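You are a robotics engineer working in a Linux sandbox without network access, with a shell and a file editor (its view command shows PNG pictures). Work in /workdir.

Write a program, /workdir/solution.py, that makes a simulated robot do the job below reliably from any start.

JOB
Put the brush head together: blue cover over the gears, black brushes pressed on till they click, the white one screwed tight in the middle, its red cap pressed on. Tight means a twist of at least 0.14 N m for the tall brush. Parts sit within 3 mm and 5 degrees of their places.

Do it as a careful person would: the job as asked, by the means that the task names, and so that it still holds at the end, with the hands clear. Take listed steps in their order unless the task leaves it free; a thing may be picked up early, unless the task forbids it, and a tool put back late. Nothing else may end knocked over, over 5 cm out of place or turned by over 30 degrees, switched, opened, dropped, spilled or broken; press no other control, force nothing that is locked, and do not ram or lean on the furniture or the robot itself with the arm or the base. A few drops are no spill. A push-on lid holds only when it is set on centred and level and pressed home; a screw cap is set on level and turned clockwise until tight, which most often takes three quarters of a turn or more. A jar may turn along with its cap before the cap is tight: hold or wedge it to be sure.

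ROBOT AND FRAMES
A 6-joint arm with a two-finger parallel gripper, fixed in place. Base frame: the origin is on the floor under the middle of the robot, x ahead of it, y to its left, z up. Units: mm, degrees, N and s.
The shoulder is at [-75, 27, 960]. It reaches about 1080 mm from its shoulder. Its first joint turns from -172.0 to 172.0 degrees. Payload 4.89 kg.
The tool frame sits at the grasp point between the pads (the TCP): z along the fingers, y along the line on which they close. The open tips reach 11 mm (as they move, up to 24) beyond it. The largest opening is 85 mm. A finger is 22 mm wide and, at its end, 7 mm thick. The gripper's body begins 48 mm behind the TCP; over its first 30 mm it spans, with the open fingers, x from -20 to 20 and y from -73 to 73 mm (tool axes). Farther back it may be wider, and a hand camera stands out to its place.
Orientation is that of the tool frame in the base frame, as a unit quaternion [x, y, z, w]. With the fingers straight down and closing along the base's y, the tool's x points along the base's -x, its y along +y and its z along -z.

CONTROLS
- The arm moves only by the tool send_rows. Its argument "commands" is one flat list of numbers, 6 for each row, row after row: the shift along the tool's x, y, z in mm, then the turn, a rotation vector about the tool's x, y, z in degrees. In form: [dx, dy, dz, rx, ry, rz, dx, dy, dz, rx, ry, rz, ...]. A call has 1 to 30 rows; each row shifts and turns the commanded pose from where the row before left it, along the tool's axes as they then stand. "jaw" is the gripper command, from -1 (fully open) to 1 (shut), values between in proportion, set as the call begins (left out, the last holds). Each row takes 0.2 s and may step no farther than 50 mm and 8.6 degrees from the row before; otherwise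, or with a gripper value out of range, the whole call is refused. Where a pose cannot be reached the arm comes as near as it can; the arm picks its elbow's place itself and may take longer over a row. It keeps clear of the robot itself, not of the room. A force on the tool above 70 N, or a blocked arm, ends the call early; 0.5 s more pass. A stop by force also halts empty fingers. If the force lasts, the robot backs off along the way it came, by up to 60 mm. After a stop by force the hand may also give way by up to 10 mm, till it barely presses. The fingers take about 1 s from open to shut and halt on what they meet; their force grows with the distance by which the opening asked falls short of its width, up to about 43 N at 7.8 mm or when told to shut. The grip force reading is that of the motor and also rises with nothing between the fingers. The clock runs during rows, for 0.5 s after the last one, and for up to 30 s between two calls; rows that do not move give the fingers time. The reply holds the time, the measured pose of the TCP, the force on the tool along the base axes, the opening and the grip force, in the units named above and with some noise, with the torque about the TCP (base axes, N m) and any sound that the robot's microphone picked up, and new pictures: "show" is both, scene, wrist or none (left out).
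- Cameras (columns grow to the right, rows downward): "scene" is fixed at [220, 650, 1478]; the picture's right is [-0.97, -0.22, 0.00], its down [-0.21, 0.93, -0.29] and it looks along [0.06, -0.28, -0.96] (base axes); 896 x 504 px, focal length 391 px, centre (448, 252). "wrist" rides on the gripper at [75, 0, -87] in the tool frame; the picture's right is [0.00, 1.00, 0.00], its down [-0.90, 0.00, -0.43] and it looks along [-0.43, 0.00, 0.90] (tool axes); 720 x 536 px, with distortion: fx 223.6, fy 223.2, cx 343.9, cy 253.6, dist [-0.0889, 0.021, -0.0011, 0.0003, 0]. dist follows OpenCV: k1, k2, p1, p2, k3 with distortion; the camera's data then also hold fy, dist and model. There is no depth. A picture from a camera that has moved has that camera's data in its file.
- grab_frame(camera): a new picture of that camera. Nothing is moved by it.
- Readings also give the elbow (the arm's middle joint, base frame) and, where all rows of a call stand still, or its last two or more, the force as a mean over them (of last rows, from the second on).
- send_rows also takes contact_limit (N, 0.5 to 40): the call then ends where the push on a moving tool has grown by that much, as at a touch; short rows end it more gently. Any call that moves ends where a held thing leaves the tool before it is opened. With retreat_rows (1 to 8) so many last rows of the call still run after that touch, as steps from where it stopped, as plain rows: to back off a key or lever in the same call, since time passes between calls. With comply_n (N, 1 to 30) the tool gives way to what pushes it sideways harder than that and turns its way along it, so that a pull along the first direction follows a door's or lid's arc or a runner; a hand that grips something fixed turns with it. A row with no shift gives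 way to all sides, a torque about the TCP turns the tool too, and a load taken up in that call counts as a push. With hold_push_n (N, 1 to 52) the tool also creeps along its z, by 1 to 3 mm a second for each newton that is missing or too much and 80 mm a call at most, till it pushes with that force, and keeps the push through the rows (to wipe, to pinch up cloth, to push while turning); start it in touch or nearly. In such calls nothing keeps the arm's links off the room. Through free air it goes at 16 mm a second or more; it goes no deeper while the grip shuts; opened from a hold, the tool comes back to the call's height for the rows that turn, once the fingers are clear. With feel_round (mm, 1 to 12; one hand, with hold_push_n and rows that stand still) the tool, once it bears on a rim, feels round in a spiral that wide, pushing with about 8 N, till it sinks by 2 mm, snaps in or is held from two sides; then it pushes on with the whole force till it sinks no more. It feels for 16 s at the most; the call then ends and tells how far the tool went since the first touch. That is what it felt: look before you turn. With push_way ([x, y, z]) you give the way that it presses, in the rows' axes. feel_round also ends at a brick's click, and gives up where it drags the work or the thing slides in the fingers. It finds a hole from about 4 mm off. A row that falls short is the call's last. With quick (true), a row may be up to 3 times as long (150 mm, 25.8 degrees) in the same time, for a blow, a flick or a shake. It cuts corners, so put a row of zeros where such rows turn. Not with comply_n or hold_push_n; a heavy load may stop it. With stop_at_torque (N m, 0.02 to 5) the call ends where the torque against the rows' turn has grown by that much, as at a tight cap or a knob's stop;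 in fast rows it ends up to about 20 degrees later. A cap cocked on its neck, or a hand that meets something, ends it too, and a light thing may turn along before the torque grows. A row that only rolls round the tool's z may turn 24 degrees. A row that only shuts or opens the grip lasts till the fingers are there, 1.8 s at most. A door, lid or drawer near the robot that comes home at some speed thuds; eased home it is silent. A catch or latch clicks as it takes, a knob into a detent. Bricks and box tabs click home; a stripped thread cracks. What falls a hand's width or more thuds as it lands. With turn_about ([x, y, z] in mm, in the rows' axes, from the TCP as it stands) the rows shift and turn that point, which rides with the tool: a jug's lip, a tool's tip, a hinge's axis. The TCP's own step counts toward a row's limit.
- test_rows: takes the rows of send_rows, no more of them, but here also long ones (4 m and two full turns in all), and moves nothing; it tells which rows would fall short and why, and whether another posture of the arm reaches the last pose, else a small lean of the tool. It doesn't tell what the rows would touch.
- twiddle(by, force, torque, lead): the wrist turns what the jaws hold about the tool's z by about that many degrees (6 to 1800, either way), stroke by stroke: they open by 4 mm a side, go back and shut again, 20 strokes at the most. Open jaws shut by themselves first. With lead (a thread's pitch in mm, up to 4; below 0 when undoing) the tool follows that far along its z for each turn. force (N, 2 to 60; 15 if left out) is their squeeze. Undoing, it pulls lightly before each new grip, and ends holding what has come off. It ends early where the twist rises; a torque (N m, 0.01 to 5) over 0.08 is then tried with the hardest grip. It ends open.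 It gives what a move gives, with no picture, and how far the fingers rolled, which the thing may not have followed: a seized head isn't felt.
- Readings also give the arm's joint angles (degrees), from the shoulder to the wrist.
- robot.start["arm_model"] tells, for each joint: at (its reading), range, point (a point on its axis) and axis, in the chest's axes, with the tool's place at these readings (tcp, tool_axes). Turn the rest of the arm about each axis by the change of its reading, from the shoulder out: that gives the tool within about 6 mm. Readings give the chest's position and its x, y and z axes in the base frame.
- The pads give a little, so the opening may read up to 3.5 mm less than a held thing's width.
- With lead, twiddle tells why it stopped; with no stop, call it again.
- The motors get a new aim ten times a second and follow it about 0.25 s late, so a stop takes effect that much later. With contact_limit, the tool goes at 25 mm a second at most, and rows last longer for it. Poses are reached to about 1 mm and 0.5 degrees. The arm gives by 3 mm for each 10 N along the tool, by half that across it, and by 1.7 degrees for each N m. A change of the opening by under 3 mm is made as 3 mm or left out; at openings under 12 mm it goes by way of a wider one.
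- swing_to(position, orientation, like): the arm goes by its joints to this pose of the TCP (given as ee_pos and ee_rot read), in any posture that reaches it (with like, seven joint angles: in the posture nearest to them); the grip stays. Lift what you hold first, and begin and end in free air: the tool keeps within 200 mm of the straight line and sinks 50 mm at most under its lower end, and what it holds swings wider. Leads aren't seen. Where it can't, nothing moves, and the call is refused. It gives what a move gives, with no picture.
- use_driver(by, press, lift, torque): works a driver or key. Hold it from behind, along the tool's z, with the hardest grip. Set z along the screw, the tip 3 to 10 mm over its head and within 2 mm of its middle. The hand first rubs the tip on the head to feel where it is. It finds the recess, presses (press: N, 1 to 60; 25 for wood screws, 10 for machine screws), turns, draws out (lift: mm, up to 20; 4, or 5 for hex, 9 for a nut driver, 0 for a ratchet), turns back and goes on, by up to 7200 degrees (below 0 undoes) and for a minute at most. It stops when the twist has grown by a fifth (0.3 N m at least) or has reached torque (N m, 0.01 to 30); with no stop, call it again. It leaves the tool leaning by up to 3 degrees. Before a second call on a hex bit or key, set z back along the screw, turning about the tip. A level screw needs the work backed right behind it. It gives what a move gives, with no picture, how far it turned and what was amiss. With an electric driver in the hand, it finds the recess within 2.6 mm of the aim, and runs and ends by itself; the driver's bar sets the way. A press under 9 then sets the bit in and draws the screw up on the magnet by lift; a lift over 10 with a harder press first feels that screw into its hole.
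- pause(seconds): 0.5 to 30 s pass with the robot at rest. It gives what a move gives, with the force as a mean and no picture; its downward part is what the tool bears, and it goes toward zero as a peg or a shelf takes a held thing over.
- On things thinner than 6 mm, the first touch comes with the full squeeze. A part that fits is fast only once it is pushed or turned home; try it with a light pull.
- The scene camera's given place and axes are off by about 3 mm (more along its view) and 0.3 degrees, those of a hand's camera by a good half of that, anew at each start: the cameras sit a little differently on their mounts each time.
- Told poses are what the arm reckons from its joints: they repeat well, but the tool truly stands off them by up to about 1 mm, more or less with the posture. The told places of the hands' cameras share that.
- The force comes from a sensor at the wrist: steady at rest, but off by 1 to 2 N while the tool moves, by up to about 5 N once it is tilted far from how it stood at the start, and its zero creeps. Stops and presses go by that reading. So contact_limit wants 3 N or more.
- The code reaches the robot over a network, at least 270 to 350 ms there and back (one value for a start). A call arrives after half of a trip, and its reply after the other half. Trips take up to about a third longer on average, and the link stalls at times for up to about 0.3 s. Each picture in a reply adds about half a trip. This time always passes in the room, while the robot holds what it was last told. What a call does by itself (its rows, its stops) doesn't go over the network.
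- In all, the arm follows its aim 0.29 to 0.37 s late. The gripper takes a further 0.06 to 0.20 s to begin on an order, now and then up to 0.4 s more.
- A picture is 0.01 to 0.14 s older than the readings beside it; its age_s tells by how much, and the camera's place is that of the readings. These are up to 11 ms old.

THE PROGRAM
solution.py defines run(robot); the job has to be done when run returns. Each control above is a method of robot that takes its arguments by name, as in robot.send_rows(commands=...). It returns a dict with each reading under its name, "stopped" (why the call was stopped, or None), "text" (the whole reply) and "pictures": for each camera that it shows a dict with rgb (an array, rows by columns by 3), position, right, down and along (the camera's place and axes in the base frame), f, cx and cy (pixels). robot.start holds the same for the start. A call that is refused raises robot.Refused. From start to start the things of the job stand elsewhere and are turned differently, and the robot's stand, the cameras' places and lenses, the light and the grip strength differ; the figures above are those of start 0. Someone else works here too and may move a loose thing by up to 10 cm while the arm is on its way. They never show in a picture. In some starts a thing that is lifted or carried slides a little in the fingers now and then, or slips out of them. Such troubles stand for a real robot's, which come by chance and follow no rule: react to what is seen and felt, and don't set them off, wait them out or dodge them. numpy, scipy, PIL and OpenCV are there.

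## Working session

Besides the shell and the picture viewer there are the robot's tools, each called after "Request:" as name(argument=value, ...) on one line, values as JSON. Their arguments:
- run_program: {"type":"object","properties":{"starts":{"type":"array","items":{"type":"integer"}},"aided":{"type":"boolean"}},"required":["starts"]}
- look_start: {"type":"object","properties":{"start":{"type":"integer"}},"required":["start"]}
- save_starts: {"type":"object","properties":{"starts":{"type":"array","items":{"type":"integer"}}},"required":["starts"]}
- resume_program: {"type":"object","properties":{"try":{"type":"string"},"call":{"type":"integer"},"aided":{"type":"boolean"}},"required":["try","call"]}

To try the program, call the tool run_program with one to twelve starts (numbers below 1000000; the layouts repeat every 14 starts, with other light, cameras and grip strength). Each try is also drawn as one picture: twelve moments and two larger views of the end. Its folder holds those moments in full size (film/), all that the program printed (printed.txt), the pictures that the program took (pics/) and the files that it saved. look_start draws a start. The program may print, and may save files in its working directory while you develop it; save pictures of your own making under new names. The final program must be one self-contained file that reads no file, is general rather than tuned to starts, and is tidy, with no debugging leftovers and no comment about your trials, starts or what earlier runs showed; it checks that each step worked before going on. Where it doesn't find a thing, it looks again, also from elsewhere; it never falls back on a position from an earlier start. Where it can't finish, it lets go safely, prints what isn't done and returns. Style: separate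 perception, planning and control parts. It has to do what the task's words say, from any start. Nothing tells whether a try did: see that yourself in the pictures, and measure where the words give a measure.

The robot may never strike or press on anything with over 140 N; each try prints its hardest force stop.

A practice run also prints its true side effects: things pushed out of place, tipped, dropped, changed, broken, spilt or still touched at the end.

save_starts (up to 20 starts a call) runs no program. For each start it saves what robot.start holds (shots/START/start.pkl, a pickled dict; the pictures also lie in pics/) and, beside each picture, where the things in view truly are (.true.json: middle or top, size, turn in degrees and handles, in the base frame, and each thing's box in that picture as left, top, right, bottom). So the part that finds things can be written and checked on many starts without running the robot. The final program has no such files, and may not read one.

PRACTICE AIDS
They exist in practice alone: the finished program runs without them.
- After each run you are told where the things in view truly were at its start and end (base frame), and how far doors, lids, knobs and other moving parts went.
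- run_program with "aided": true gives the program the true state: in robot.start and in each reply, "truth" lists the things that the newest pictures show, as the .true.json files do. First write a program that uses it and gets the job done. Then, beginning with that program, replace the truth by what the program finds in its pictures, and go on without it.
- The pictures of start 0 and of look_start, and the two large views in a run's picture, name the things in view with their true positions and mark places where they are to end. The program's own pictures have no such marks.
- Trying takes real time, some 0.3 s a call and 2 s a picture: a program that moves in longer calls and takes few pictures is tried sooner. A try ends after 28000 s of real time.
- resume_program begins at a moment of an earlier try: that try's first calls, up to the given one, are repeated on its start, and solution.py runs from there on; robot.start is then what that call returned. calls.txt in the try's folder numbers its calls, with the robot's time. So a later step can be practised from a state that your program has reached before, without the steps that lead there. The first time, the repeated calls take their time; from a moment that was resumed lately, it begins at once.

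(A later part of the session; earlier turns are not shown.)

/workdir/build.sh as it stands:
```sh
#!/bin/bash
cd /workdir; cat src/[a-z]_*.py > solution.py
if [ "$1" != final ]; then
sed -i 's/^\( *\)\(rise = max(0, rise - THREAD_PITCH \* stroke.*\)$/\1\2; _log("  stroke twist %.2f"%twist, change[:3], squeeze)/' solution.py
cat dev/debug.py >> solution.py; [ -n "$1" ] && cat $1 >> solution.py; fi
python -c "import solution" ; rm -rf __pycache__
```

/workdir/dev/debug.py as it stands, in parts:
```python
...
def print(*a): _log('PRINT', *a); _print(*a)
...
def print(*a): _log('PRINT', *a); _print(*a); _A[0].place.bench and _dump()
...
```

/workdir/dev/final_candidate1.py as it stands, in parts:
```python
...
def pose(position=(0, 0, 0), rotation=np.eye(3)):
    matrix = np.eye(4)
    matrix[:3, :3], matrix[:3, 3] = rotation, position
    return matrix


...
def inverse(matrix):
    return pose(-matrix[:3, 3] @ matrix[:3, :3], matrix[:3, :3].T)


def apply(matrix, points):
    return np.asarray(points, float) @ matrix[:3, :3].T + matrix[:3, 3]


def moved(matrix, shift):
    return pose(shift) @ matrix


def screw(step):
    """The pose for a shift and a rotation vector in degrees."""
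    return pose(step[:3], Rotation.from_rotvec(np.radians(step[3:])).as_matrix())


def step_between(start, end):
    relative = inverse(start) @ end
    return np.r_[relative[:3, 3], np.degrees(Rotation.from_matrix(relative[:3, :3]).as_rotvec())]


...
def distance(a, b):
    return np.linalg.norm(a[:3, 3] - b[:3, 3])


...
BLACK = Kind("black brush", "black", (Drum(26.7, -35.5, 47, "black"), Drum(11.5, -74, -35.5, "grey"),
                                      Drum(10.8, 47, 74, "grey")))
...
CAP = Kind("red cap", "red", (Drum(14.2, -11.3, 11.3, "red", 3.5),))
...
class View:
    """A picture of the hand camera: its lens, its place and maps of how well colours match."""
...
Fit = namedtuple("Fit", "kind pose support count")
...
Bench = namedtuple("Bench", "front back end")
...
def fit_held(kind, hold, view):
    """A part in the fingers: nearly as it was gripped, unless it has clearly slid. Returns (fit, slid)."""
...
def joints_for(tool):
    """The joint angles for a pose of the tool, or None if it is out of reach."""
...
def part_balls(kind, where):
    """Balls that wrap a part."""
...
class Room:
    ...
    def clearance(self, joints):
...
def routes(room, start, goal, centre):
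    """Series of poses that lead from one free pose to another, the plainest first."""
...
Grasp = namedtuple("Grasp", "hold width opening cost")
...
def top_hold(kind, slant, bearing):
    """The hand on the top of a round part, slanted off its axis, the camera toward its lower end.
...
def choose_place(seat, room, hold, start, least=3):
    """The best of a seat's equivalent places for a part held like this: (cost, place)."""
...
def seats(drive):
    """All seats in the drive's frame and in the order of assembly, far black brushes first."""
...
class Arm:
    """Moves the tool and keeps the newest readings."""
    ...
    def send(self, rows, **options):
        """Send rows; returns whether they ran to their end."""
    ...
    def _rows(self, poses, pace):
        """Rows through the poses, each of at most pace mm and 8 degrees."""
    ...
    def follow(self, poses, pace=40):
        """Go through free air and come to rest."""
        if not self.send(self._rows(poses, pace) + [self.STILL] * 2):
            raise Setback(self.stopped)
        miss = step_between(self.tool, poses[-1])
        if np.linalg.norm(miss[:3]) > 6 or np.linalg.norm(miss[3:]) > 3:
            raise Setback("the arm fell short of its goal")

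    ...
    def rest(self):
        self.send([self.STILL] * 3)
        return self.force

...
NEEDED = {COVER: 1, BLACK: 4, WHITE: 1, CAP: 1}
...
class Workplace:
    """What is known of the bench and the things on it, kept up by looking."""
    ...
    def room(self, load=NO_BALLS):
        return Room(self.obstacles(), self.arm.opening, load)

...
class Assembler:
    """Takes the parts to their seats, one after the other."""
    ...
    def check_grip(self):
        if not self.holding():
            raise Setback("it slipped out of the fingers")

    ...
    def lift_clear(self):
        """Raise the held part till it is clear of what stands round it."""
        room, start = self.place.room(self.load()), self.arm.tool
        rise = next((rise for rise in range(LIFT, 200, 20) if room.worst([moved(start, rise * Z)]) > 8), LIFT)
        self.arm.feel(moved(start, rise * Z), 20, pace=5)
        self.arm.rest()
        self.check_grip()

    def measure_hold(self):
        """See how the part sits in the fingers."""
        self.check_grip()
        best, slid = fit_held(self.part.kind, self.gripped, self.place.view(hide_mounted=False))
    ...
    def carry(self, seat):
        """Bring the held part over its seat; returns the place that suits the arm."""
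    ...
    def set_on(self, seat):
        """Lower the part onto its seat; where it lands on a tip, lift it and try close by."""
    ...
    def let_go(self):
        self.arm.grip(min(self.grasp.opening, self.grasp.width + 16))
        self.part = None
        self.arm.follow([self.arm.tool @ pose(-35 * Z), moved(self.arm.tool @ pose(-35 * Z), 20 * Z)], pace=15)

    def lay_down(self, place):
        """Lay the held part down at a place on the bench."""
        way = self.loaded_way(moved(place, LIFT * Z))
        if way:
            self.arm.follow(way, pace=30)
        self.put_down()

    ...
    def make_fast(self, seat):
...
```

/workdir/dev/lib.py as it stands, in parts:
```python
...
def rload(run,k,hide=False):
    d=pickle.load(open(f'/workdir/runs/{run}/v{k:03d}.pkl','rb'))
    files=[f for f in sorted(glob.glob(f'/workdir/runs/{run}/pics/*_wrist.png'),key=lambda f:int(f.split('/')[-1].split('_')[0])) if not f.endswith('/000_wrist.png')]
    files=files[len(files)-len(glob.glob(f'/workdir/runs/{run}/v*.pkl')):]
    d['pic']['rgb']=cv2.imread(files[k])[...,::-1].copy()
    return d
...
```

Request:
resume_program(try="029_start200", call=222)

```text
start 200: the program ran to its end; ended at 479 s after 1 calls; force stops 0; side effects: bh short3 is still touched; picture: runs/032_start200/film.png
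truly, at the start (base frame, mm): brush drive middle [574.0, 592.0, 786.0], turned 86.0 degrees; gear cover middle [512.0, 840.0, 776.0], turned -85.0 degrees; short brush middle [529.0, 418.0, 785.0], turned 51.0 degrees; short brush middle [431.0, 308.0, 777.0], turned 85.0 degrees; short brush middle [537.0, 341.0, 832.0], turned 84.0 degrees; short brush middle [772.0, 259.0, 776.0], turned -176.0 degrees; tall brush middle [550.0, 261.0, 786.0], turned 146.0 degrees; bumper cap middle [449.0, 544.0, 762.0], turned 164.0 degrees
truly, at the end (base frame, mm): brush drive middle [574.0, 592.0, 786.0], turned 86.0 degrees; gear cover middle [574.0, 593.0, 795.0], turned -93.0 degrees; short brush middle [614.0, 546.0, 864.0], turned -173.0 degrees; short brush middle [620.0, 632.0, 864.0], turned -166.0 degrees; short brush middle [534.0, 638.0, 864.0], turned 81.0 degrees; short brush middle [779.0, 262.0, 890.0], turned -173.0 degrees; tall brush middle [550.0, 261.0, 786.0], turned 146.0 degrees; bumper cap middle [449.0, 544.0, 762.0], turned 164.0 degrees; brush head brush board middle [570.0, 365.0, 762.0], turned -90.0 degrees
every row is in reach
```

```bash
cd /workdir && ./build.sh final && md5sum solution.py; ls runs/032*/pics; sed -n '/#250 /,/#275 /p' runs/030_start200/log.txt | cut -c1-170; cat dev/lib.py | head -40
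```

```text
4c600d7fb5c66ee53991eb2502fa3df4  solution.py
263_wrist.json
263_wrist.png
[ 536 #250 p46] note 2 3 black [770.7 260.2 774.1] ax[ -6 100   0] s0.68
[ 536 #250 p46] LOCATE black [770.7 260.2 774.1] ax[ -6 100   0] s0.68 cost 4.9 slant 65 lean 38 open 33 
[ 556 #257 p47]   feel False left [0.1 0.3 0.4] F [-0.3 -1.5 -0.3]
[ 565 #259 p47]   feel False left [ 0.2  0.  -0.2] F [ 0.  -1.6 -1.4]
[ 567 #260 p47] picked 21.8
[ 574 #264 p48]   hold s0.63 n101 [ 0.7 -0.8 -1.1 -0.1 -0.5 -0.1] at [526.9 551.5 927.3]
[ 578 #266 p48]   feel False left [ 0.8 -0.6 -0.5] F [0.5 1.3 1.8]
[ 580 #268 p49]   hold s0.60 n98 [ 0.9 -0.5 -0.9 -0.1 -0.6 -0.1] at [528.5 552.6 906.2]
[ 588 #270 p49]   feel True left [ 0.3  0.  -8.9] F [0.3 1.  3.9]
[ 590 #271 p49]   unloaded [ 0.6 -0.3  2.1]
[ 590 #271 p49] set on 0.9 q [ 30.6  36.7 117.1 216.9  66.6 -11.2]
[ 602 #277 p49]   feel True left [ 0.6  0.6 -8.9] F [-0.2  0.6  3.1]
[ 604 #278 p49]     nudge z963.6 [-0.1  0.2  7.3]
[ 606 #279 p49]     nudge z963.5 [-0.1  0.4 11.4]
[ 608 #280 p49]     nudge z963.4 [-0.1  0.6 15.4]
[ 609 #281 p49]     nudge z963.1 [-0.3 -0.3 20.6]
[ 611 #282 p49]     nudge z963.0 [-0.2  0.  24. ]
[ 613 #283 p49] heard: snap
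[ 613 #283 p49]     nudge z962.1 [ 0.1 -1.2 27.4]
[ 616 #285 p49]     nudge z962.5 [0.5 0.7 6.3]
[ 620 #287 p49]     nudge z962.4 [-0.4  0.5  3. ]
[ 621 #288 p49]   unloaded [-0.8  0.9  1. ]
[ 623 #289 p49] pressed True
[ 630 #295 p51] note 2 2 white [548.2 261.7 784.3] ax[-55 -83   0] s0.78
[ 630 #295 p51] LOCATE white [548.2 261.7 784.3] ax[-55 -83   0] s0.78 cost 1.2 slant 55 lean 35 open 44 
[ 645 #301 p52]   feel False left [-0.   0.3  0.7] F [0.7 0.2 1.9]
[ 650 #303 p52]   feel False left [-0.8 -0.4  0.8] F [-0.6  0.8 -0.3]
[ 652 #304 p52] picked 21.8
[ 660 #308 p53]   hold s0.68 n126 [ 2.7 -1.9 -0.3 -1.3 -0.8 -0.6] at [ 572.3  593.8 1063.2]
[ 669 #310 p53]   feel False left [-0.8  0.   1.2] F [ 0.3 -1.7  0.7]
[ 671 #312 p54]   hold s0.54 n133 [ 2.8 -0.8 -7.3 -0.5 -1.2 -0.2] at [573.5 590.1 910.6]
[ 674 #314 p55]   hold s0.57 n132 [ 3.5 -0.5 -7.2 -0.5 -1.2 -0.2] at [571.3 593.8 918.5]
[ 681 #316 p55]   feel True left [ -1.9   0.3 -11.6] F [4.1 0.2 0.1]
[ 684 #318 p55]     nudge z984.9 [ 2.6 -0.3 -0.5]
[ 686 #319 p55]   unloaded [ 2.4  0.8 -0.6]
[ 686 #319 p55] set on 3.7 q [ 52.3  39.6  86.9 166.7 133.8  38.5]
[ 699 #325 p55]   feel False left [-0.3  0.1  0.8] F [ 0.2 -1.5  0.4]
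[ 709 #329 p55]   stroke twist 0.04 [2.7 0.  0.5] 3.5
[ 724 #334 p55]   stroke twist 0.03 [4.  3.4 0. ] 3.5
[ 740 #339 p55]   stroke twist 0.04 [5.5 0.7 0.2] 3.5
[ 756 #344 p55]   stroke twist 0.03 [6.7 2.  1.1] 3.5
[ 772 #349 p55]   stroke twist 0.03 [6.  0.8 0. ] 3.5
[ 786 #354 p55]   stroke twist 0.04 [2.8 0.7 1.1] 3.5
[ 802 #359 p55]   stroke twist 0.04 [4.  0.9 0.2] 3.5
[ 817 #364 p55]   stroke twist 0.03 [ 4.1  3.7 -0. ] 3.5
[ 832 #369 p55]   stroke twist 0.22 [ 5.2  1.  -0.1] 3.5
[ 845 #374 p55]   stroke twist 0.26 [ 0.6 -2.2  0.4] 4.3
[ 855 #379 p55]   stroke twist 0.26 [-0.2 -2.8  0.9] 4.3
[ 857 #380 p55] screwed True
[ 876 #389 p58] note 3 1 red c [447.6 544.7 760.7] ax[  0   0 100] s0.82
[ 876 #389 p58] LOCATE red c [447.6 544.7 760.7] ax[  0   0 100] s0.82 cost 5.9 slant 30 lean 30 open 52 
[ 889 #395 p59]   feel False left [0.2 0.3 0.5] F [-0.3 -1.1  0. ]
[ 894 #397 p59]   feel False left [-0.2  0.1  0.6] F [ 0.2 -1.6  0.1]
[ 896 #398 p59] picked 28.5
[ 902 #402 p60]   hold s0.67 n22 [-1.   0.5  1.4 -1.2 -3.4  0.1] at [ 570.9  593.  1027.4]
[ 905 #404 p61]   hold s0.67 n23 [-0.5  0.5  0.8 -1.2 -3.7  0.1] at [ 573.   592.7 1025.3]
[ 909 #406 p61]   feel False left [ 0.4 -0.3  0.6] F [-0.4 -1.5  0.4]
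[ 911 #408 p62]   hold s0.68 n25 [-1.7  0.8  1.4 -1.2 -3.4  0.2] at [ 571.9  592.8 1009.1]
[ 916 #410 p62]   feel True left [ -0.6   0.1 -16.7] F [-0.2 -1.1  0.4]
[ 934 #411 p62]   felt round [ 563.1  592.5 1003.7] [-0.7 -1.1  7.2]
[ 938 #413 p62]     nudge z1003.8 [-0.4 -1.7  2.6]
[ 939 #414 p62]   unloaded [-0.   0.2  2.4]
[ 939 #414 p62] set on 1.5 q [ 45.3  32.8  77.2 131.  108.1  40.5]
[ 952 #420 p62]   feel True left [-0.2 -0.2 -9.6] F [-0.2 -1.5  0.8]
[ 953 #421 p62]     nudge z1024.9 [-0.3 -1.7  5.2]
[ 955 #422 p62]     nudge z1024.9 [-0.3 -1.8  8.8]
[ 957 #423 p62]     nudge z1024.8 [-0.4 -2.  12.4]
[ 958 #424 p62]     nudge z1024.6 [-0.7 -2.  17.4]
[ 960 #425 p62] heard: snap
[ 960 #425 p62]     nudge z1023.7 [ 0.5 -0.1 20.5]
[ 964 #427 p62]     nudge z1023.8 [ 0.3 -0.9  4.8]
[ 968 #429 p62]     nudge z1023.9 [ 0.4 -0.9  3.2]
[ 971 #431 p62]     nudge z1024.9 [-0.3 -1.1  0.5]
[ 972 #432 p62]   unloaded [-0.2  0.3  0.4]
[ 974 #433 p62] pressed True
[ 976 #434 p62]   feel False left [0.2 0.1 0.2] F [ 0.2 -1.4 -0.6]
[ 983 #437 p62] PRINT The brush head is assembled.
import glob,pickle,sys,json,warnings
src=''.join(open(f).read() for f in sorted(glob.glob('/workdir/src/[a-z]_*.py')))
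open('/tmp/all_src.py','w').write(src)
exec(compile(src,'/tmp/all_src.py','exec'))
np.set_printoptions(precision=1,suppress=True,linewidth=200)
def load_views(files,opening=85,bal=None):
    D=[pickle.load(open(f,'rb')) for f in files]
    bal=grey_balance([d['pic'] for d in D]) if bal is None else bal
    T={}
    for d in D:
        for t in d.get('truth') or []: T[(t['name'],tuple(t['centre']))]=t
    return [View(d['pic'],opening,pose(d['p'],d['R']),bal) for d in D],list(T.values())
def survey(s): return load_views([f'/workdir/runs/010_start{s}/s{k}.pkl' for k in range(5)])
STARTS=[0,2,3,4,5,6,7,8,9,10,11,13]
def bgr(v): return np.ascontiguousarray(np.clip(v.rgb,0,255).astype(np.uint8)[...,::-1])
def tile(ims,cols):
    ims=list(ims)
    while len(ims)%cols: ims.append(ims[0]*0)
    return np.vstack([np.hstack(ims[i:i+cols]) for i in range(0,len(ims),cols)])
def draw(im,v,kind,where,col=(0,255,255),sc=1,off=(0,0)):
    for e in outline(kind,where,v):
        for u in (v.project(e.points)-off+.5)*sc-.5:
            if abs(u).max()<5000: cv2.circle(im,(int(round(u[0])),int(round(u[1]))),1 if sc>1 else 0,col,-1)
def crop(v,kind,where,half=75,sc=2,label=''):
    c=np.round(v.project(where[:3,3])).astype(int); M=np.array([[sc,0,-(c[0]-half-.5)*sc-.5],[0,sc,-(c[1]-half-.5)*sc-.5]],float)
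    im=cv2.warpAffine(bgr(v),M,(2*half*sc,2*half*sc),flags=cv2.INTER_CUBIC); draw(im,v,kind,where,sc=sc,off=c-half)
    cv2.putText(im,label,(3,14),0,0.5,(0,0,255),1); return im
def bestview(V,where): return min(V,key=lambda v:np.linalg.norm((v.project(where[:3,3])-[344,135])*[.4,1]))
NAME={'black brush':'short brush','white brush':'tall brush','red cap':'bumper cap','blue cover':'gear cover','drive':'brush drive'}
def err(f,T):
    ts=[t for t in T if t['name']==NAME[f.kind.name]]
    c=apply(f.pose,{'blue cover':8,'drive':7}.get(f.kind.name,0)*Z)
    if not ts: return np.full(3,999.),None
    t=min(ts,key=lambda t:np.linalg.norm(c-t['centre'])); return c-t['centre'],t
def rload(run,k,hide=False):
    d=pickle.load(open(f'/workdir/runs/{run}/v{k:03d}.pkl','rb'))
    files=[f for f in sorted(glob.glob(f'/workdir/runs/{run}/pics/*_wrist.png'),key=lambda f:int(f.split('/')[-1].split('_')[0])) if not f.endswith('/000_wrist.png')]
    files=files[len(files)-len(glob.glob(f'/workdir/runs/{run}/v*.pkl')):]
    d['pic']['rgb']=cv2.imread(files[k])[...,::-1].copy()
    return d
```

```bash
cd /workdir && cat > dev/knock.py <<'E'
exec(open('/workdir/dev/lib.py').read())
d=pickle.load(open(glob.glob('runs/032_start200/before.pkl')[0],'rb'))
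tool=pose(d['pos'],Rotation.from_quat(d['rot']).as_matrix()); print('tool',tool[:3,3],'opening',d['opening'],joints_for(tool))
e=rload('030_start200',48); S=pickle.load(open(sorted(glob.glob('runs/030_start200/state*.pkl'))[0],'rb'))
v=View(d['pic'],d['opening'],tool,e['balance'],e['mount'])
cands=[]
for sl in (55,65,78):
    h=top_hold(BLACK,sl,0); f,slid=fit_held(BLACK,h,v); print(sl,f.support,slid,f.pose[:3,3],step_between(inverse(h),inverse(tool)@f.pose)); cands.append((f.support,sl,h))
_,sl,hold=max(cands,key=lambda c:c[0])
stop=pose([514.6,531.7,1042.5],Rotation.from_quat([-0.403,0.722,0.223,0.516]).as_matrix())
print('brush at stop if held as planned',(stop@inverse(hold))[:3,3],(stop@inverse(hold))[:3,2]*100)
class A: pass
arm=A(); arm.tool=tool; arm.opening=d['opening']
P=Workplace(arm); P.bench=Bench(*S['bench']); P.board=S['board']; P.drive=S['drive']
ss=[s._replace(pose=P.drive@s.pose) for s in seats(P.drive)]
P.mounted=ss[:4]; K={k.name:k for k in NEEDED}
P.loose=[Fit(K[n],p,1,1) for n,p in S['loose'] if n!='black brush']
seat=ss[4]; place=choose_place(seat,P.room(),hold,tool,least=-2)[1]
load=part_balls(BLACK,inverse(hold)); room=P.room(load); goal=moved(place,seat.entry*Z)@hold
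way=next(routes(room,tool,goal,inverse(hold)[:3,3]))
for i,t in enumerate(way):
    if i%3==0 or i>len(way)-16:
        b=t@inverse(hold); print(i,'tcp',t[:3,3],'mid',b[:3,3],'tip',apply(b,-74*Z),'ax',b[:3,2]*100,'clr %.0f'%room.clearance(joints_for(t)))
arm2=Arm.__new__(Arm); arm2.tool=tool; rows=arm2._rows(way,30); t=tool
for i,r in enumerate(rows):
    t=t@screw(r); b=t@inverse(hold); print('row',i+1,t[:3,3],'tip',apply(b,-74*Z),'clr %.0f'%room.clearance(joints_for(t)),joints_for(t))
E
python dev/knock.py
```

```text
tool [758.9 331.6 922.4] opening 22.6 [ 25.6  41.   79.7 138.9 124.3 -66.6]
55 0.5540265585472299 True [779.2 263.  885.7] [-12.3  -4.3  -1.2  -2.9   8.9  -1.2]
65 0.5967439172923527 True [777.6 262.2 888.9] [-21.   -4.1   1.4  -2.8  17.7  -1.2]
78 0.6059005322760289 True [778.5 262.2 887.1] [-38.5  -4.2   7.3  -2.8  29.5  -0.1]
brush at stop if held as planned [521.8 530.7 974. ] [ 2.2 19.1 98.1]
0 tcp [760.  333.9 928.3] mid [762.1 265.1 925.8] tip [755.9 192.2 936.6] ax [  8.4  98.6 -14.7] clr 15
3 tcp [762.9 340.9 947.7] mid [761.3 273.1 935.3] tip [749.9 200.  934.7] ax [15.4 98.8  0.8] clr 19
6 tcp [764.9 347.8 969.3] mid [761.  282.8 946.8] tip [746.  211.5 934.4] ax [20.3 96.5 16.8] clr 25
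9 tcp [765.6 354.6 993.1] mid [760.7 293.9 960.8] tip [743.6 226.1 936.7] ax [23.1 91.7 32.7] clr 33
12 tcp [ 764.5  361.  1018.8] mid [760.  306.  977.5] tip [742.4 243.4 942.2] ax [23.8 84.6 47.7] clr 42
15 tcp [ 761.5  366.8 1046.3] mid [758.4 318.9 996.9] tip [741.7 263.  951.4] ax [22.6 75.5 61.5] clr 52
18 tcp [ 745.9  384.4 1034.9] mid [742.6 337.6 984.4] tip [725.2 283.3 937.3] ax [23.4 73.5 63.7] clr 47
21 tcp [ 728.8  401.  1024.1] mid [725.4 355.5 972.4] tip [707.7 302.9 923.5] ax [24.  71.1 66.1] clr 42
24 tcp [ 710.3  416.4 1013.9] mid [707.1 372.4 961. ] tip [689.2 321.7 910.2] ax [24.2 68.5 68.7] clr 38
27 tcp [ 690.4  430.4 1004.5] mid [687.6 388.2 950.2] tip [669.8 339.6 897.3] ax [24.  65.7 71.5] clr 34
30 tcp [669.4 443.1 995.7] mid [667.2 402.7 939.9] tip [649.7 356.5 884.8] ax [23.6 62.5 74.4] clr 31
33 tcp [647.2 454.3 987.5] mid [645.8 416.  930.2] tip [628.9 372.3 872.9] ax [22.8 59.1 77.4] clr 27
36 tcp [624.1 463.9 979.9] mid [623.6 427.9 921.1] tip [607.6 387.  861.6] ax [21.6 55.3 80.4] clr 24
39 tcp [600.  471.8 972.9] mid [600.7 438.3 912.7] tip [585.8 400.4 850.9] ax [20.2 51.3 83.4] clr 21
41 tcp [583.5 476.1 968.5] mid [585.1 444.4 907.4] tip [571.  408.6 844.2] ax [19.  48.4 85.4] clr 19
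42 tcp [575.2 478.  966.4] mid [577.2 447.2 904.8] tip [563.6 412.5 840.9] ax [18.4 46.9 86.4] clr 18
43 tcp [566.8 479.7 964.4] mid [569.3 449.9 902.4] tip [556.2 416.3 837.7] ax [17.7 45.4 87.3] clr 17
44 tcp [558.3 481.1 962.4] mid [561.3 452.3 900. ] tip [548.7 419.8 834.7] ax [17.1 43.9 88.2] clr 16
45 tcp [555.1 488.1 965.2] mid [559.4 461.9 901.7] tip [548.1 432.1 834.9] ax [15.3 40.3 90.3] clr 19
46 tcp [551.7 494.8 968.1] mid [557.2 471.4 903.6] tip [547.2 444.4 835.4] ax [13.5 36.5 92.1] clr 21
47 tcp [548.1 501.5 971. ] mid [554.8 480.9 905.7] tip [546.1 456.6 836.3] ax [11.8 32.7 93.8] clr 24
48 tcp [544.3 508.1 974. ] mid [552.2 490.2 908. ] tip [544.7 468.9 837.5] ax [10.1 28.9 95.2] clr 23
49 tcp [540.4 514.5 977.1] mid [549.4 499.5 910.4] tip [543.1 481.1 839. ] ax [ 8.4 24.9 96.5] clr 21
50 tcp [536.3 520.8 980.2] mid [546.3 508.7 913.1] tip [541.2 493.3 840.9] ax [ 6.9 20.9 97.6] clr 20
51 tcp [532.  526.9 983.3] mid [543.1 517.8 915.9] tip [539.1 505.4 843.1] ax [ 5.3 16.8 98.4] clr 19
52 tcp [527.5 532.9 986.5] mid [539.6 526.8 918.9] tip [536.7 517.4 845.6] ax [ 3.9 12.6 99.1] clr 19
53 tcp [522.9 538.7 989.7] mid [535.8 535.6 922.1] tip [534.  529.4 848.4] ax [ 2.5  8.4 99.6] clr 21
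54 tcp [518.1 544.4 993. ] mid [531.9 544.3 925.5] tip [531.  541.2 851.5] ax [ 1.2  4.2 99.9] clr 22
55 tcp [513.1 549.9 996.3] mid [527.7 552.8 929. ] tip [527.7 552.9 855. ] ax [ -0.  -0. 100.] clr 24
row 1 [761.1 336.2 934.6] tip [753.6 194.4 935.8] clr 16 [ 25.2  39.6  81.1 142.5 121.9 -62.8]
row 2 [762.9 340.9 947.7] tip [749.9 200.  934.7] clr 19 [ 24.8  38.1  82.4 146.1 119.5 -59. ]
row 3 [764.4 345.5 961.9] tip [747.1 207.3 934.2] clr 23 [ 24.4  36.7  83.8 149.7 117.  -55.2]
row 4 [765.3 350.1 977. ] tip [745.  216.  934.8] clr 28 [ 24.   35.3  85.2 153.2 114.6 -51.4]
row 5 [765.6 354.6 993.1] tip [743.6 226.1 936.7] clr 33 [ 23.6  33.9  86.5 156.8 112.2 -47.6]
row 6 [ 765.1  358.9 1010. ] tip [742.7 237.4 939.9] clr 39 [ 23.2  32.5  87.9 160.4 109.7 -43.8]
row 7 [ 763.8  363.  1027.8] tip [742.2 249.7 944.8] clr 45 [ 22.8  31.1  89.3 164.  107.3 -40. ]
row 8 [ 751.2  378.7 1038.6] tip [730.8 276.6 942. ] clr 48 [ 24.1  30.3  91.7 169.8 106.9 -33.9]
row 9 [ 734.6  395.6 1027.6] tip [713.7 296.4 928.1] clr 44 [ 26.6  31.2  93.3 173.3 110.  -30.4]
row 10 [ 716.6  411.4 1017.2] tip [695.5 315.5 914.6] clr 39 [ 29.2  32.1  94.8 176.8 113.1 -26.9]
row 11 [ 697.2  425.9 1007.6] tip [676.4 333.7 901.5] clr 35 [ 31.7  33.   96.4 180.2 116.2 -23.4]
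row 12 [676.5 439.1 998.5] tip [656.5 351.  888.9] clr 32 [ 34.3  34.   98.  183.7 119.3 -19.9]
row 13 [654.7 450.7 990.1] tip [635.9 367.2 876.8] clr 28 [ 36.8  34.9  99.5 187.2 122.4 -16.3]
row 14 [631.9 460.9 982.3] tip [614.7 382.2 865.3] clr 25 [ 39.4  35.8 101.1 190.7 125.5 -12.8]
row 15 [608.1 469.4 975.1] tip [593.1 396.1 854.4] clr 22 [ 41.9  36.7 102.7 194.1 128.6  -9.3]
row 16 [583.5 476.1 968.5] tip [571.  408.6 844.2] clr 19 [ 44.5  37.7 104.3 197.6 131.7  -5.8]
row 17 [558.3 481.1 962.4] tip [548.7 419.8 834.7] clr 16 [ 47.   38.6 105.8 201.1 134.8  -2.3]
row 18 [548.1 501.5 971. ] tip [546.1 456.6 836.3] clr 24 [ 48.4  39.6 105.2 206.3 133.4   1.1]
row 19 [536.3 520.8 980.2] tip [541.2 493.3 840.9] clr 20 [ 49.8  40.6 104.6 211.5 132.    4.5]
row 20 [522.9 538.7 989.7] tip [534.  529.4 848.4] clr 21 [ 51.2  41.6 104.  216.7 130.6   7.9]
row 21 [513.1 549.9 996.3] tip [527.7 552.9 855. ] clr 24 [ 52.2  42.2 103.6 220.1 129.7  10.2]
```

```bash
cd /workdir && sed -i 's/for sl in (55,65,78)/for sl in (45,)/; s/if i%3==0 or i>len(way)-16:/if 0:/' dev/knock.py && python dev/knock.py
```

```text
tool [758.9 331.6 922.4] opening 22.6 [ 25.6  41.   79.7 138.9 124.3 -66.6]
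45 0.5585874898085227 False [779.2 263.  885.7] [-0.  -4.2 -2.8 -2.7 -1.2 -1.4]
brush at stop if held as planned [544.4 563.2 978.2] [-29.9 -27.3  91.4]
row 1 [753.9 336.5 935.7] tip [793.6 203.3 876.8] clr -0 [ 25.8  39.5  80.  138.2 123.3 -65.5]
row 2 [748.9 341.4 949. ] tip [788.3 209.7 886.8] clr 12 [ 26.   38.   80.2 137.4 122.4 -64.4]
row 3 [738.9 351.1 974.5] tip [777.7 222.4 905.7] clr 19 [ 26.5  35.3  80.5 135.8 120.4 -62.3]
row 4 [728.9 360.5 997.9] tip [767.2 235.4 922.7] clr 21 [ 26.9  32.8  80.6 134.4 118.4 -60.2]
row 5 [ 718.9  369.8 1018.3] tip [756.6 248.6 936.7] clr 25 [ 27.3  30.7  80.8 133.4 116.4 -58.1]
row 6 [ 709.   378.9 1034.9] tip [746.1 261.9 947.1] clr 28 [ 27.7  28.7  81.2 132.8 114.5 -56. ]
row 7 [ 699.   387.9 1047. ] tip [735.6 275.4 953.3] clr 32 [ 28.1  27.1  81.8 132.8 112.5 -54. ]
row 8 [ 679.1  405.4 1058.7] tip [714.6 303.  953.7] clr 40 [ 28.8  24.5  84.1 134.4 108.5 -49.9]
row 9 [ 659.3  422.3 1066.6] tip [693.5 331.1 951.3] clr 49 [ 29.4  22.2  86.6 136.6 104.5 -46. ]
row 10 [ 639.7  438.8 1074. ] tip [672.3 359.9 949.6] clr 54 [ 30.   20.1  89.  138.9 100.5 -42. ]
row 11 [ 620.3  454.9 1080.8] tip [650.8 389.  948.4] clr 57 [ 30.5  18.2  91.4 141.4  96.4 -38.1]
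row 12 [ 601.3  470.7 1086.9] tip [629.2 418.6 948. ] clr 59 [ 31.   16.5  93.7 144.   92.3 -34.3]
row 13 [ 582.5  486.3 1092.2] tip [607.2 448.4 948.2] clr 61 [ 31.5  15.1  95.8 146.8  88.2 -30.4]
row 14 [ 564.2  501.9 1085.9] tip [584.9 478.3 938.3] clr 41 [ 32.   14.6  98.8 151.2  84.1 -26.6]
row 15 [ 555.1  509.7 1075.9] tip [573.7 493.3 927. ] clr 30 [ 32.2  14.9 100.8 154.5  82.  -24.6]
row 16 [ 546.2  517.5 1062.1] tip [562.3 508.2 912.3] clr 22 [ 32.4  15.6 103.  158.3  80.  -22.7]
row 17 [ 537.4  525.4 1045. ] tip [550.9 523.2 894.7] clr 18 [ 32.7  16.8 105.2 162.6  77.9 -20.8]
row 18 [ 528.6  533.3 1025.8] tip [539.3 538.  875.3] clr 18 [ 32.9  18.4 107.3 167.3  75.9 -18.8]
row 19 [ 520.   541.3 1005.3] tip [527.7 552.9 855. ] clr 24 [ 33.2  20.4 109.2 172.1  73.8 -16.9]
```

```bash
cd /workdir && python - <<'E'
import glob,re,numpy as np
rows=[]
for f in sorted(glob.glob('runs/0[12][0-9]_*/log.txt')+glob.glob('runs/030*/log.txt')):
    run=f.split('/')[1]
    if int(run[:3])<19: continue
    first=False;kind=''
    for l in open(f):
        m=re.search(r'LOCATE (\w+)',l)
        if m: kind=m.group(1); c=re.search(r'slant (\d+)',l); sl=c and c.group(1)
        if 'picked' in l: first=True
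        if '  hold s' in l and first:
            first=False
            v=[float(x) for x in re.findall(r'-?\d+\.\d*',l.split('] ',1)[1])][:7]
            rows.append((run,kind,sl,v))
print(len(rows))
for k in ('blue','black','white','red'):
    a=np.array([r[3] for r in rows if r[1]==k]); print(k,len(a),'shift pct',np.percentile(np.linalg.norm(a[:,1:4],axis=1),[50,90,97,100]).round(1),'tilt',np.percentile(np.linalg.norm(a[:,4:7],axis=1),[50,90,97,100]).round(1))
for r in rows:
    if np.linalg.norm(r[3][4:7])>8 and r[1]!='red' or np.linalg.norm(r[3][1:4])>12: print(r)
E
grep -n "def carry" -A12 src/g_job.py; grep -n "def follow" -A12 src/f_arm.py
```

```text
174
blue 29 shift pct [1.4 3.1 5.  5.7] tilt [0.7 1.1 1.8 4.9]
black 101 shift pct [1.9 2.9 3.4 4.3] tilt [1.1 2.2 5.2 7.1]
white 24 shift pct [2.1 3.5 5.3 6.5] tilt [0.8 2.2 3.9 5.9]
red 20 shift pct [1.4 2.3 2.9 3.3] tilt [3.4 4.6 5.9 6.8]
276:    def carry(self, seat):
277-        """Bring the held part over its seat; returns the place that suits the arm."""
278-        arm = self.arm
279-        place = choose_place(seat, self.place.room(), self.hold, arm.tool, least=-2)[1]
280-        way = place is not None and self.loaded_way(moved(place, seat.entry * Z))
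281-        if not way:
282-            raise Setback("there is no free way to its seat")
283-        arm.follow(way, pace=30)
284-        return place
285-
286-    def line_up(self, place, rise):
287-        """Hold the part upright, this high over a place, correcting for how it sits in the fingers."""
288-        for _ in range(4):
67:    def follow(self, poses, pace=40):
68-        """Go through free air and come to rest."""
69-        if not self.send(self._rows(poses, pace) + [self.STILL] * 2):
70-            raise Setback(self.stopped)
71-        miss = step_between(self.tool, poses[-1])
72-        if np.linalg.norm(miss[:3]) > 6 or np.linalg.norm(miss[3:]) > 3:
73-            raise Setback("the arm fell short of its goal")
74-
75-    def feel(self, goal, limit, pace=2):
76-        """Go straight toward a pose till the tool meets something; returns whether it did."""
77-        return not self.send(self._rows([goal], pace), contact_limit=limit)
78-
79-    def feel_round(self):
```

View /workdir/runs/032_start200/pics/263_wrist.png

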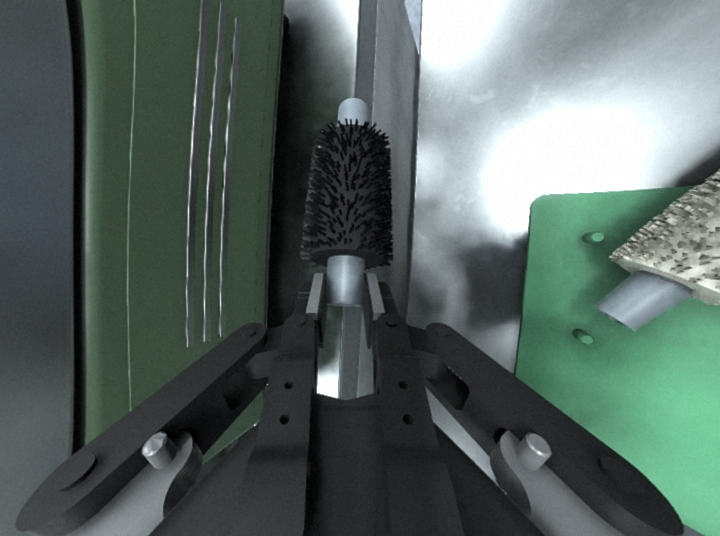

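```bash
cd /workdir && python - <<'E'
import re
p='src/f_arm.py'; s=open(p).read()
s=s.replace('''    def follow(self, poses, pace=40):
        """Go through free air and come to rest."""
        if not self.send(self._rows(poses, pace) + [self.STILL] * 2):
''','''    def follow(self, poses, pace=40, **options):
        """Go through free air and come to rest."""
        if not self.send(self._rows(poses, pace) + [self.STILL] * 2, **options):
''')
s=s.replace('''    def feel(self, goal, limit, pace=2):
''','''    def bring(self, poses):
        """Carry a load along a way; the last stretch slowly, ready to stop at a touch."""
        near = max((index + 1 for index, tool in enumerate(poses) if distance(tool, poses[-1]) > 130), default=0)
        if near:
            self.follow(poses[:near], pace=30)
        self.follow(poses[near:], pace=8, contact_limit=15)

    def feel(self, goal, limit, pace=2):
''')
open(p,'w').write(s)
p='src/g_job.py'; s=open(p).read()
s=s.replace("        arm.follow(way, pace=30)\n        return place","        arm.bring(way)\n        return place")
s=s.replace("            self.arm.follow(way, pace=30)\n","            self.arm.bring(way)\n")
s=s.replace('''        """Raise the held part till it is clear of what stands round it."""''','''        """Raise the held part till it is clear of what stands round it, and see whether it has swung."""''')
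s=s.replace('''        self.arm.rest()
        self.check_grip()

    def measure_hold''','''        self.arm.rest()
        self.check_grip()
        if self.part.kind is not CAP:
            self.measure_hold()

    def measure_hold''')
open(p,'w').write(s)
E
./build.sh && diff <(cat src/[a-z]_*.py) dev/final_candidate1.py
```

```text
1189c1189
<     def follow(self, poses, pace=40, **options):
---
>     def follow(self, poses, pace=40):
1191c1191
<         if not self.send(self._rows(poses, pace) + [self.STILL] * 2, **options):
---
>         if not self.send(self._rows(poses, pace) + [self.STILL] * 2):
1197,1203d1196
<     def bring(self, poses):
<         """Carry a load along a way; the last stretch slowly, ready to stop at a touch."""
<         near = max((index + 1 for index, tool in enumerate(poses) if distance(tool, poses[-1]) > 130), default=0)
<         if near:
<             self.follow(poses[:near], pace=30)
<         self.follow(poses[near:], pace=8, contact_limit=15)
< 
1492c1485
<         """Raise the held part till it is clear of what stands round it, and see whether it has swung."""
---
>         """Raise the held part till it is clear of what stands round it."""
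1498,1499d1490
<         if self.part.kind is not CAP:
<             self.measure_hold()
1519c1510
<         arm.bring(way)
---
>         arm.follow(way, pace=30)
1574c1565
<             self.arm.bring(way)
---
>             self.arm.follow(way, pace=30)
```

```bash
cd /workdir && python - <<'E'
exec(open('/workdir/dev/lib.py').read())
e=rload('030_start200',48); S=pickle.load(open(sorted(glob.glob('runs/030_start200/state*.pkl'))[0],'rb'))
L=lambda a:'np.array(%r)'%np.asarray(a).tolist()
open('dev/x_200.py','w').write(f'''
def run(robot):
    A = Assembler(robot); P = A.place
    P.bench = Bench(*{tuple(S['bench'])}); P.board = {L(S['board'])}; P.drive = {L(S['drive'])}
    P.mount = {L(e['mount'])}; P.balance = {L(e['balance'])}.astype(np.float32)
    ss = [s._replace(pose=P.drive @ s.pose) for s in seats(P.drive)]
    P.mounted = ss[:4]; K = {{k.name: k for k in NEEDED}}
    P.loose = [Fit(K[n], p, 1, 1) for n, p in [{', '.join('(%r, %s)'%(n,L(p)) for n,p in S['loose'] if n!='black brush')}]]
    A.hold = A.gripped = top_hold(BLACK, 78, 0); A.held_width = 21.8
    A.grasp = Grasp(A.hold, 22, 33, 0); A.part = Fit(BLACK, moved(A.arm.tool, -135 * Z) @ inverse(A.hold), 1, 1)
    A.measure_hold()
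    seat = ss[4]._replace(pose=A.carry(ss[4]))
    A.set_on(seat); A.let_go(); P.mounted.append(seat)
    print(A.make_fast(seat))
''')
E
./build.sh dev/x_200.py
```

```text
(no output)
```

Request:
resume_program(try="029_start200", call=221)

```text
start 200: the program ran to its end; ended at 541 s after 31 calls; force stops 0; side effects: none; picture: runs/033_start200/film.png
truly, at the start (base frame, mm): brush drive middle [574.0, 592.0, 786.0], turned 86.0 degrees; gear cover middle [512.0, 840.0, 776.0], turned -85.0 degrees; short brush middle [529.0, 418.0, 785.0], turned 51.0 degrees; short brush middle [431.0, 308.0, 777.0], turned 85.0 degrees; short brush middle [537.0, 341.0, 832.0], turned 84.0 degrees; short brush middle [772.0, 259.0, 776.0], turned -176.0 degrees; tall brush middle [550.0, 261.0, 786.0], turned 146.0 degrees; bumper cap middle [449.0, 544.0, 762.0], turned 164.0 degrees
truly, at the end (base frame, mm): brush drive middle [574.0, 592.0, 786.0], turned 86.0 degrees; gear cover middle [574.0, 593.0, 795.0], turned -93.0 degrees; short brush middle [614.0, 546.0, 864.0], turned -173.0 degrees; short brush middle [620.0, 632.0, 864.0], turned -166.0 degrees; short brush middle [534.0, 638.0, 864.0], turned 81.0 degrees; short brush middle [528.0, 552.0, 864.0], turned 165.0 degrees; tall brush middle [550.0, 261.0, 786.0], turned 146.0 degrees; bumper cap middle [449.0, 544.0, 762.0], turned 164.0 degrees; brush head brush board middle [570.0, 365.0, 762.0], turned -90.0 degrees; brush head cover board middle [570.0, 820.0, 758.0], turned -90.0 degrees
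True
```

```bash
cd /workdir && ./build.sh final; grep -v nudge runs/033*/log.txt | cut -c1-150
```

```text
[ 478 #1 p0]   hold s0.62 n115 [-37.4  -4.1   7.4  -2.9  30.1  -0.4] at [778.1 262.4 888.1]
[ 493 #6 p1]   hold s0.61 n115 [-36.8  -3.6   6.2  -2.6  30.4  -0.4] at [528.7 551.1 928.4]
[ 497 #8 p1]   feel False left [ 0.3 -0.4 -0.3] F [1.1 0.8 1.5]
[ 498 #10 p2]   hold s0.58 n115 [-36.9  -3.3   6.1  -2.5  30.2  -0.4] at [528.2 552.2 905.7]
[ 507 #12 p2]   feel True left [ 1.2  0.3 -8.9] F [-0.3  0.6  2.8]
[ 508 #13 p2]   unloaded [-0.7  0.4  1.2]
[ 508 #13 p2] set on 0.8 q [ 33.3  27.3 113.2 186.1  74.1 -18.2]
[ 520 #19 p2]   feel True left [ 0.3 -0.2 -8.6] F [0.4 0.3 3.4]
[ 531 #25 p2] heard: snap
[ 539 #30 p2]   unloaded [0.1 0.5 0.6]
[ 541 #31 p2] pressed True
[ 541 #31 p2] PRINT True
```

```bash
cd /workdir && ./build.sh final && cp solution.py dev/final_candidate2.py && md5sum solution.py && awk 'length>120' solution.py | wc -l && grep -c -E "_log|pickle|open\(" solution.py
```

```text
3a4c3184f9d501b8f8b3918a302aa335  solution.py
0
0
```

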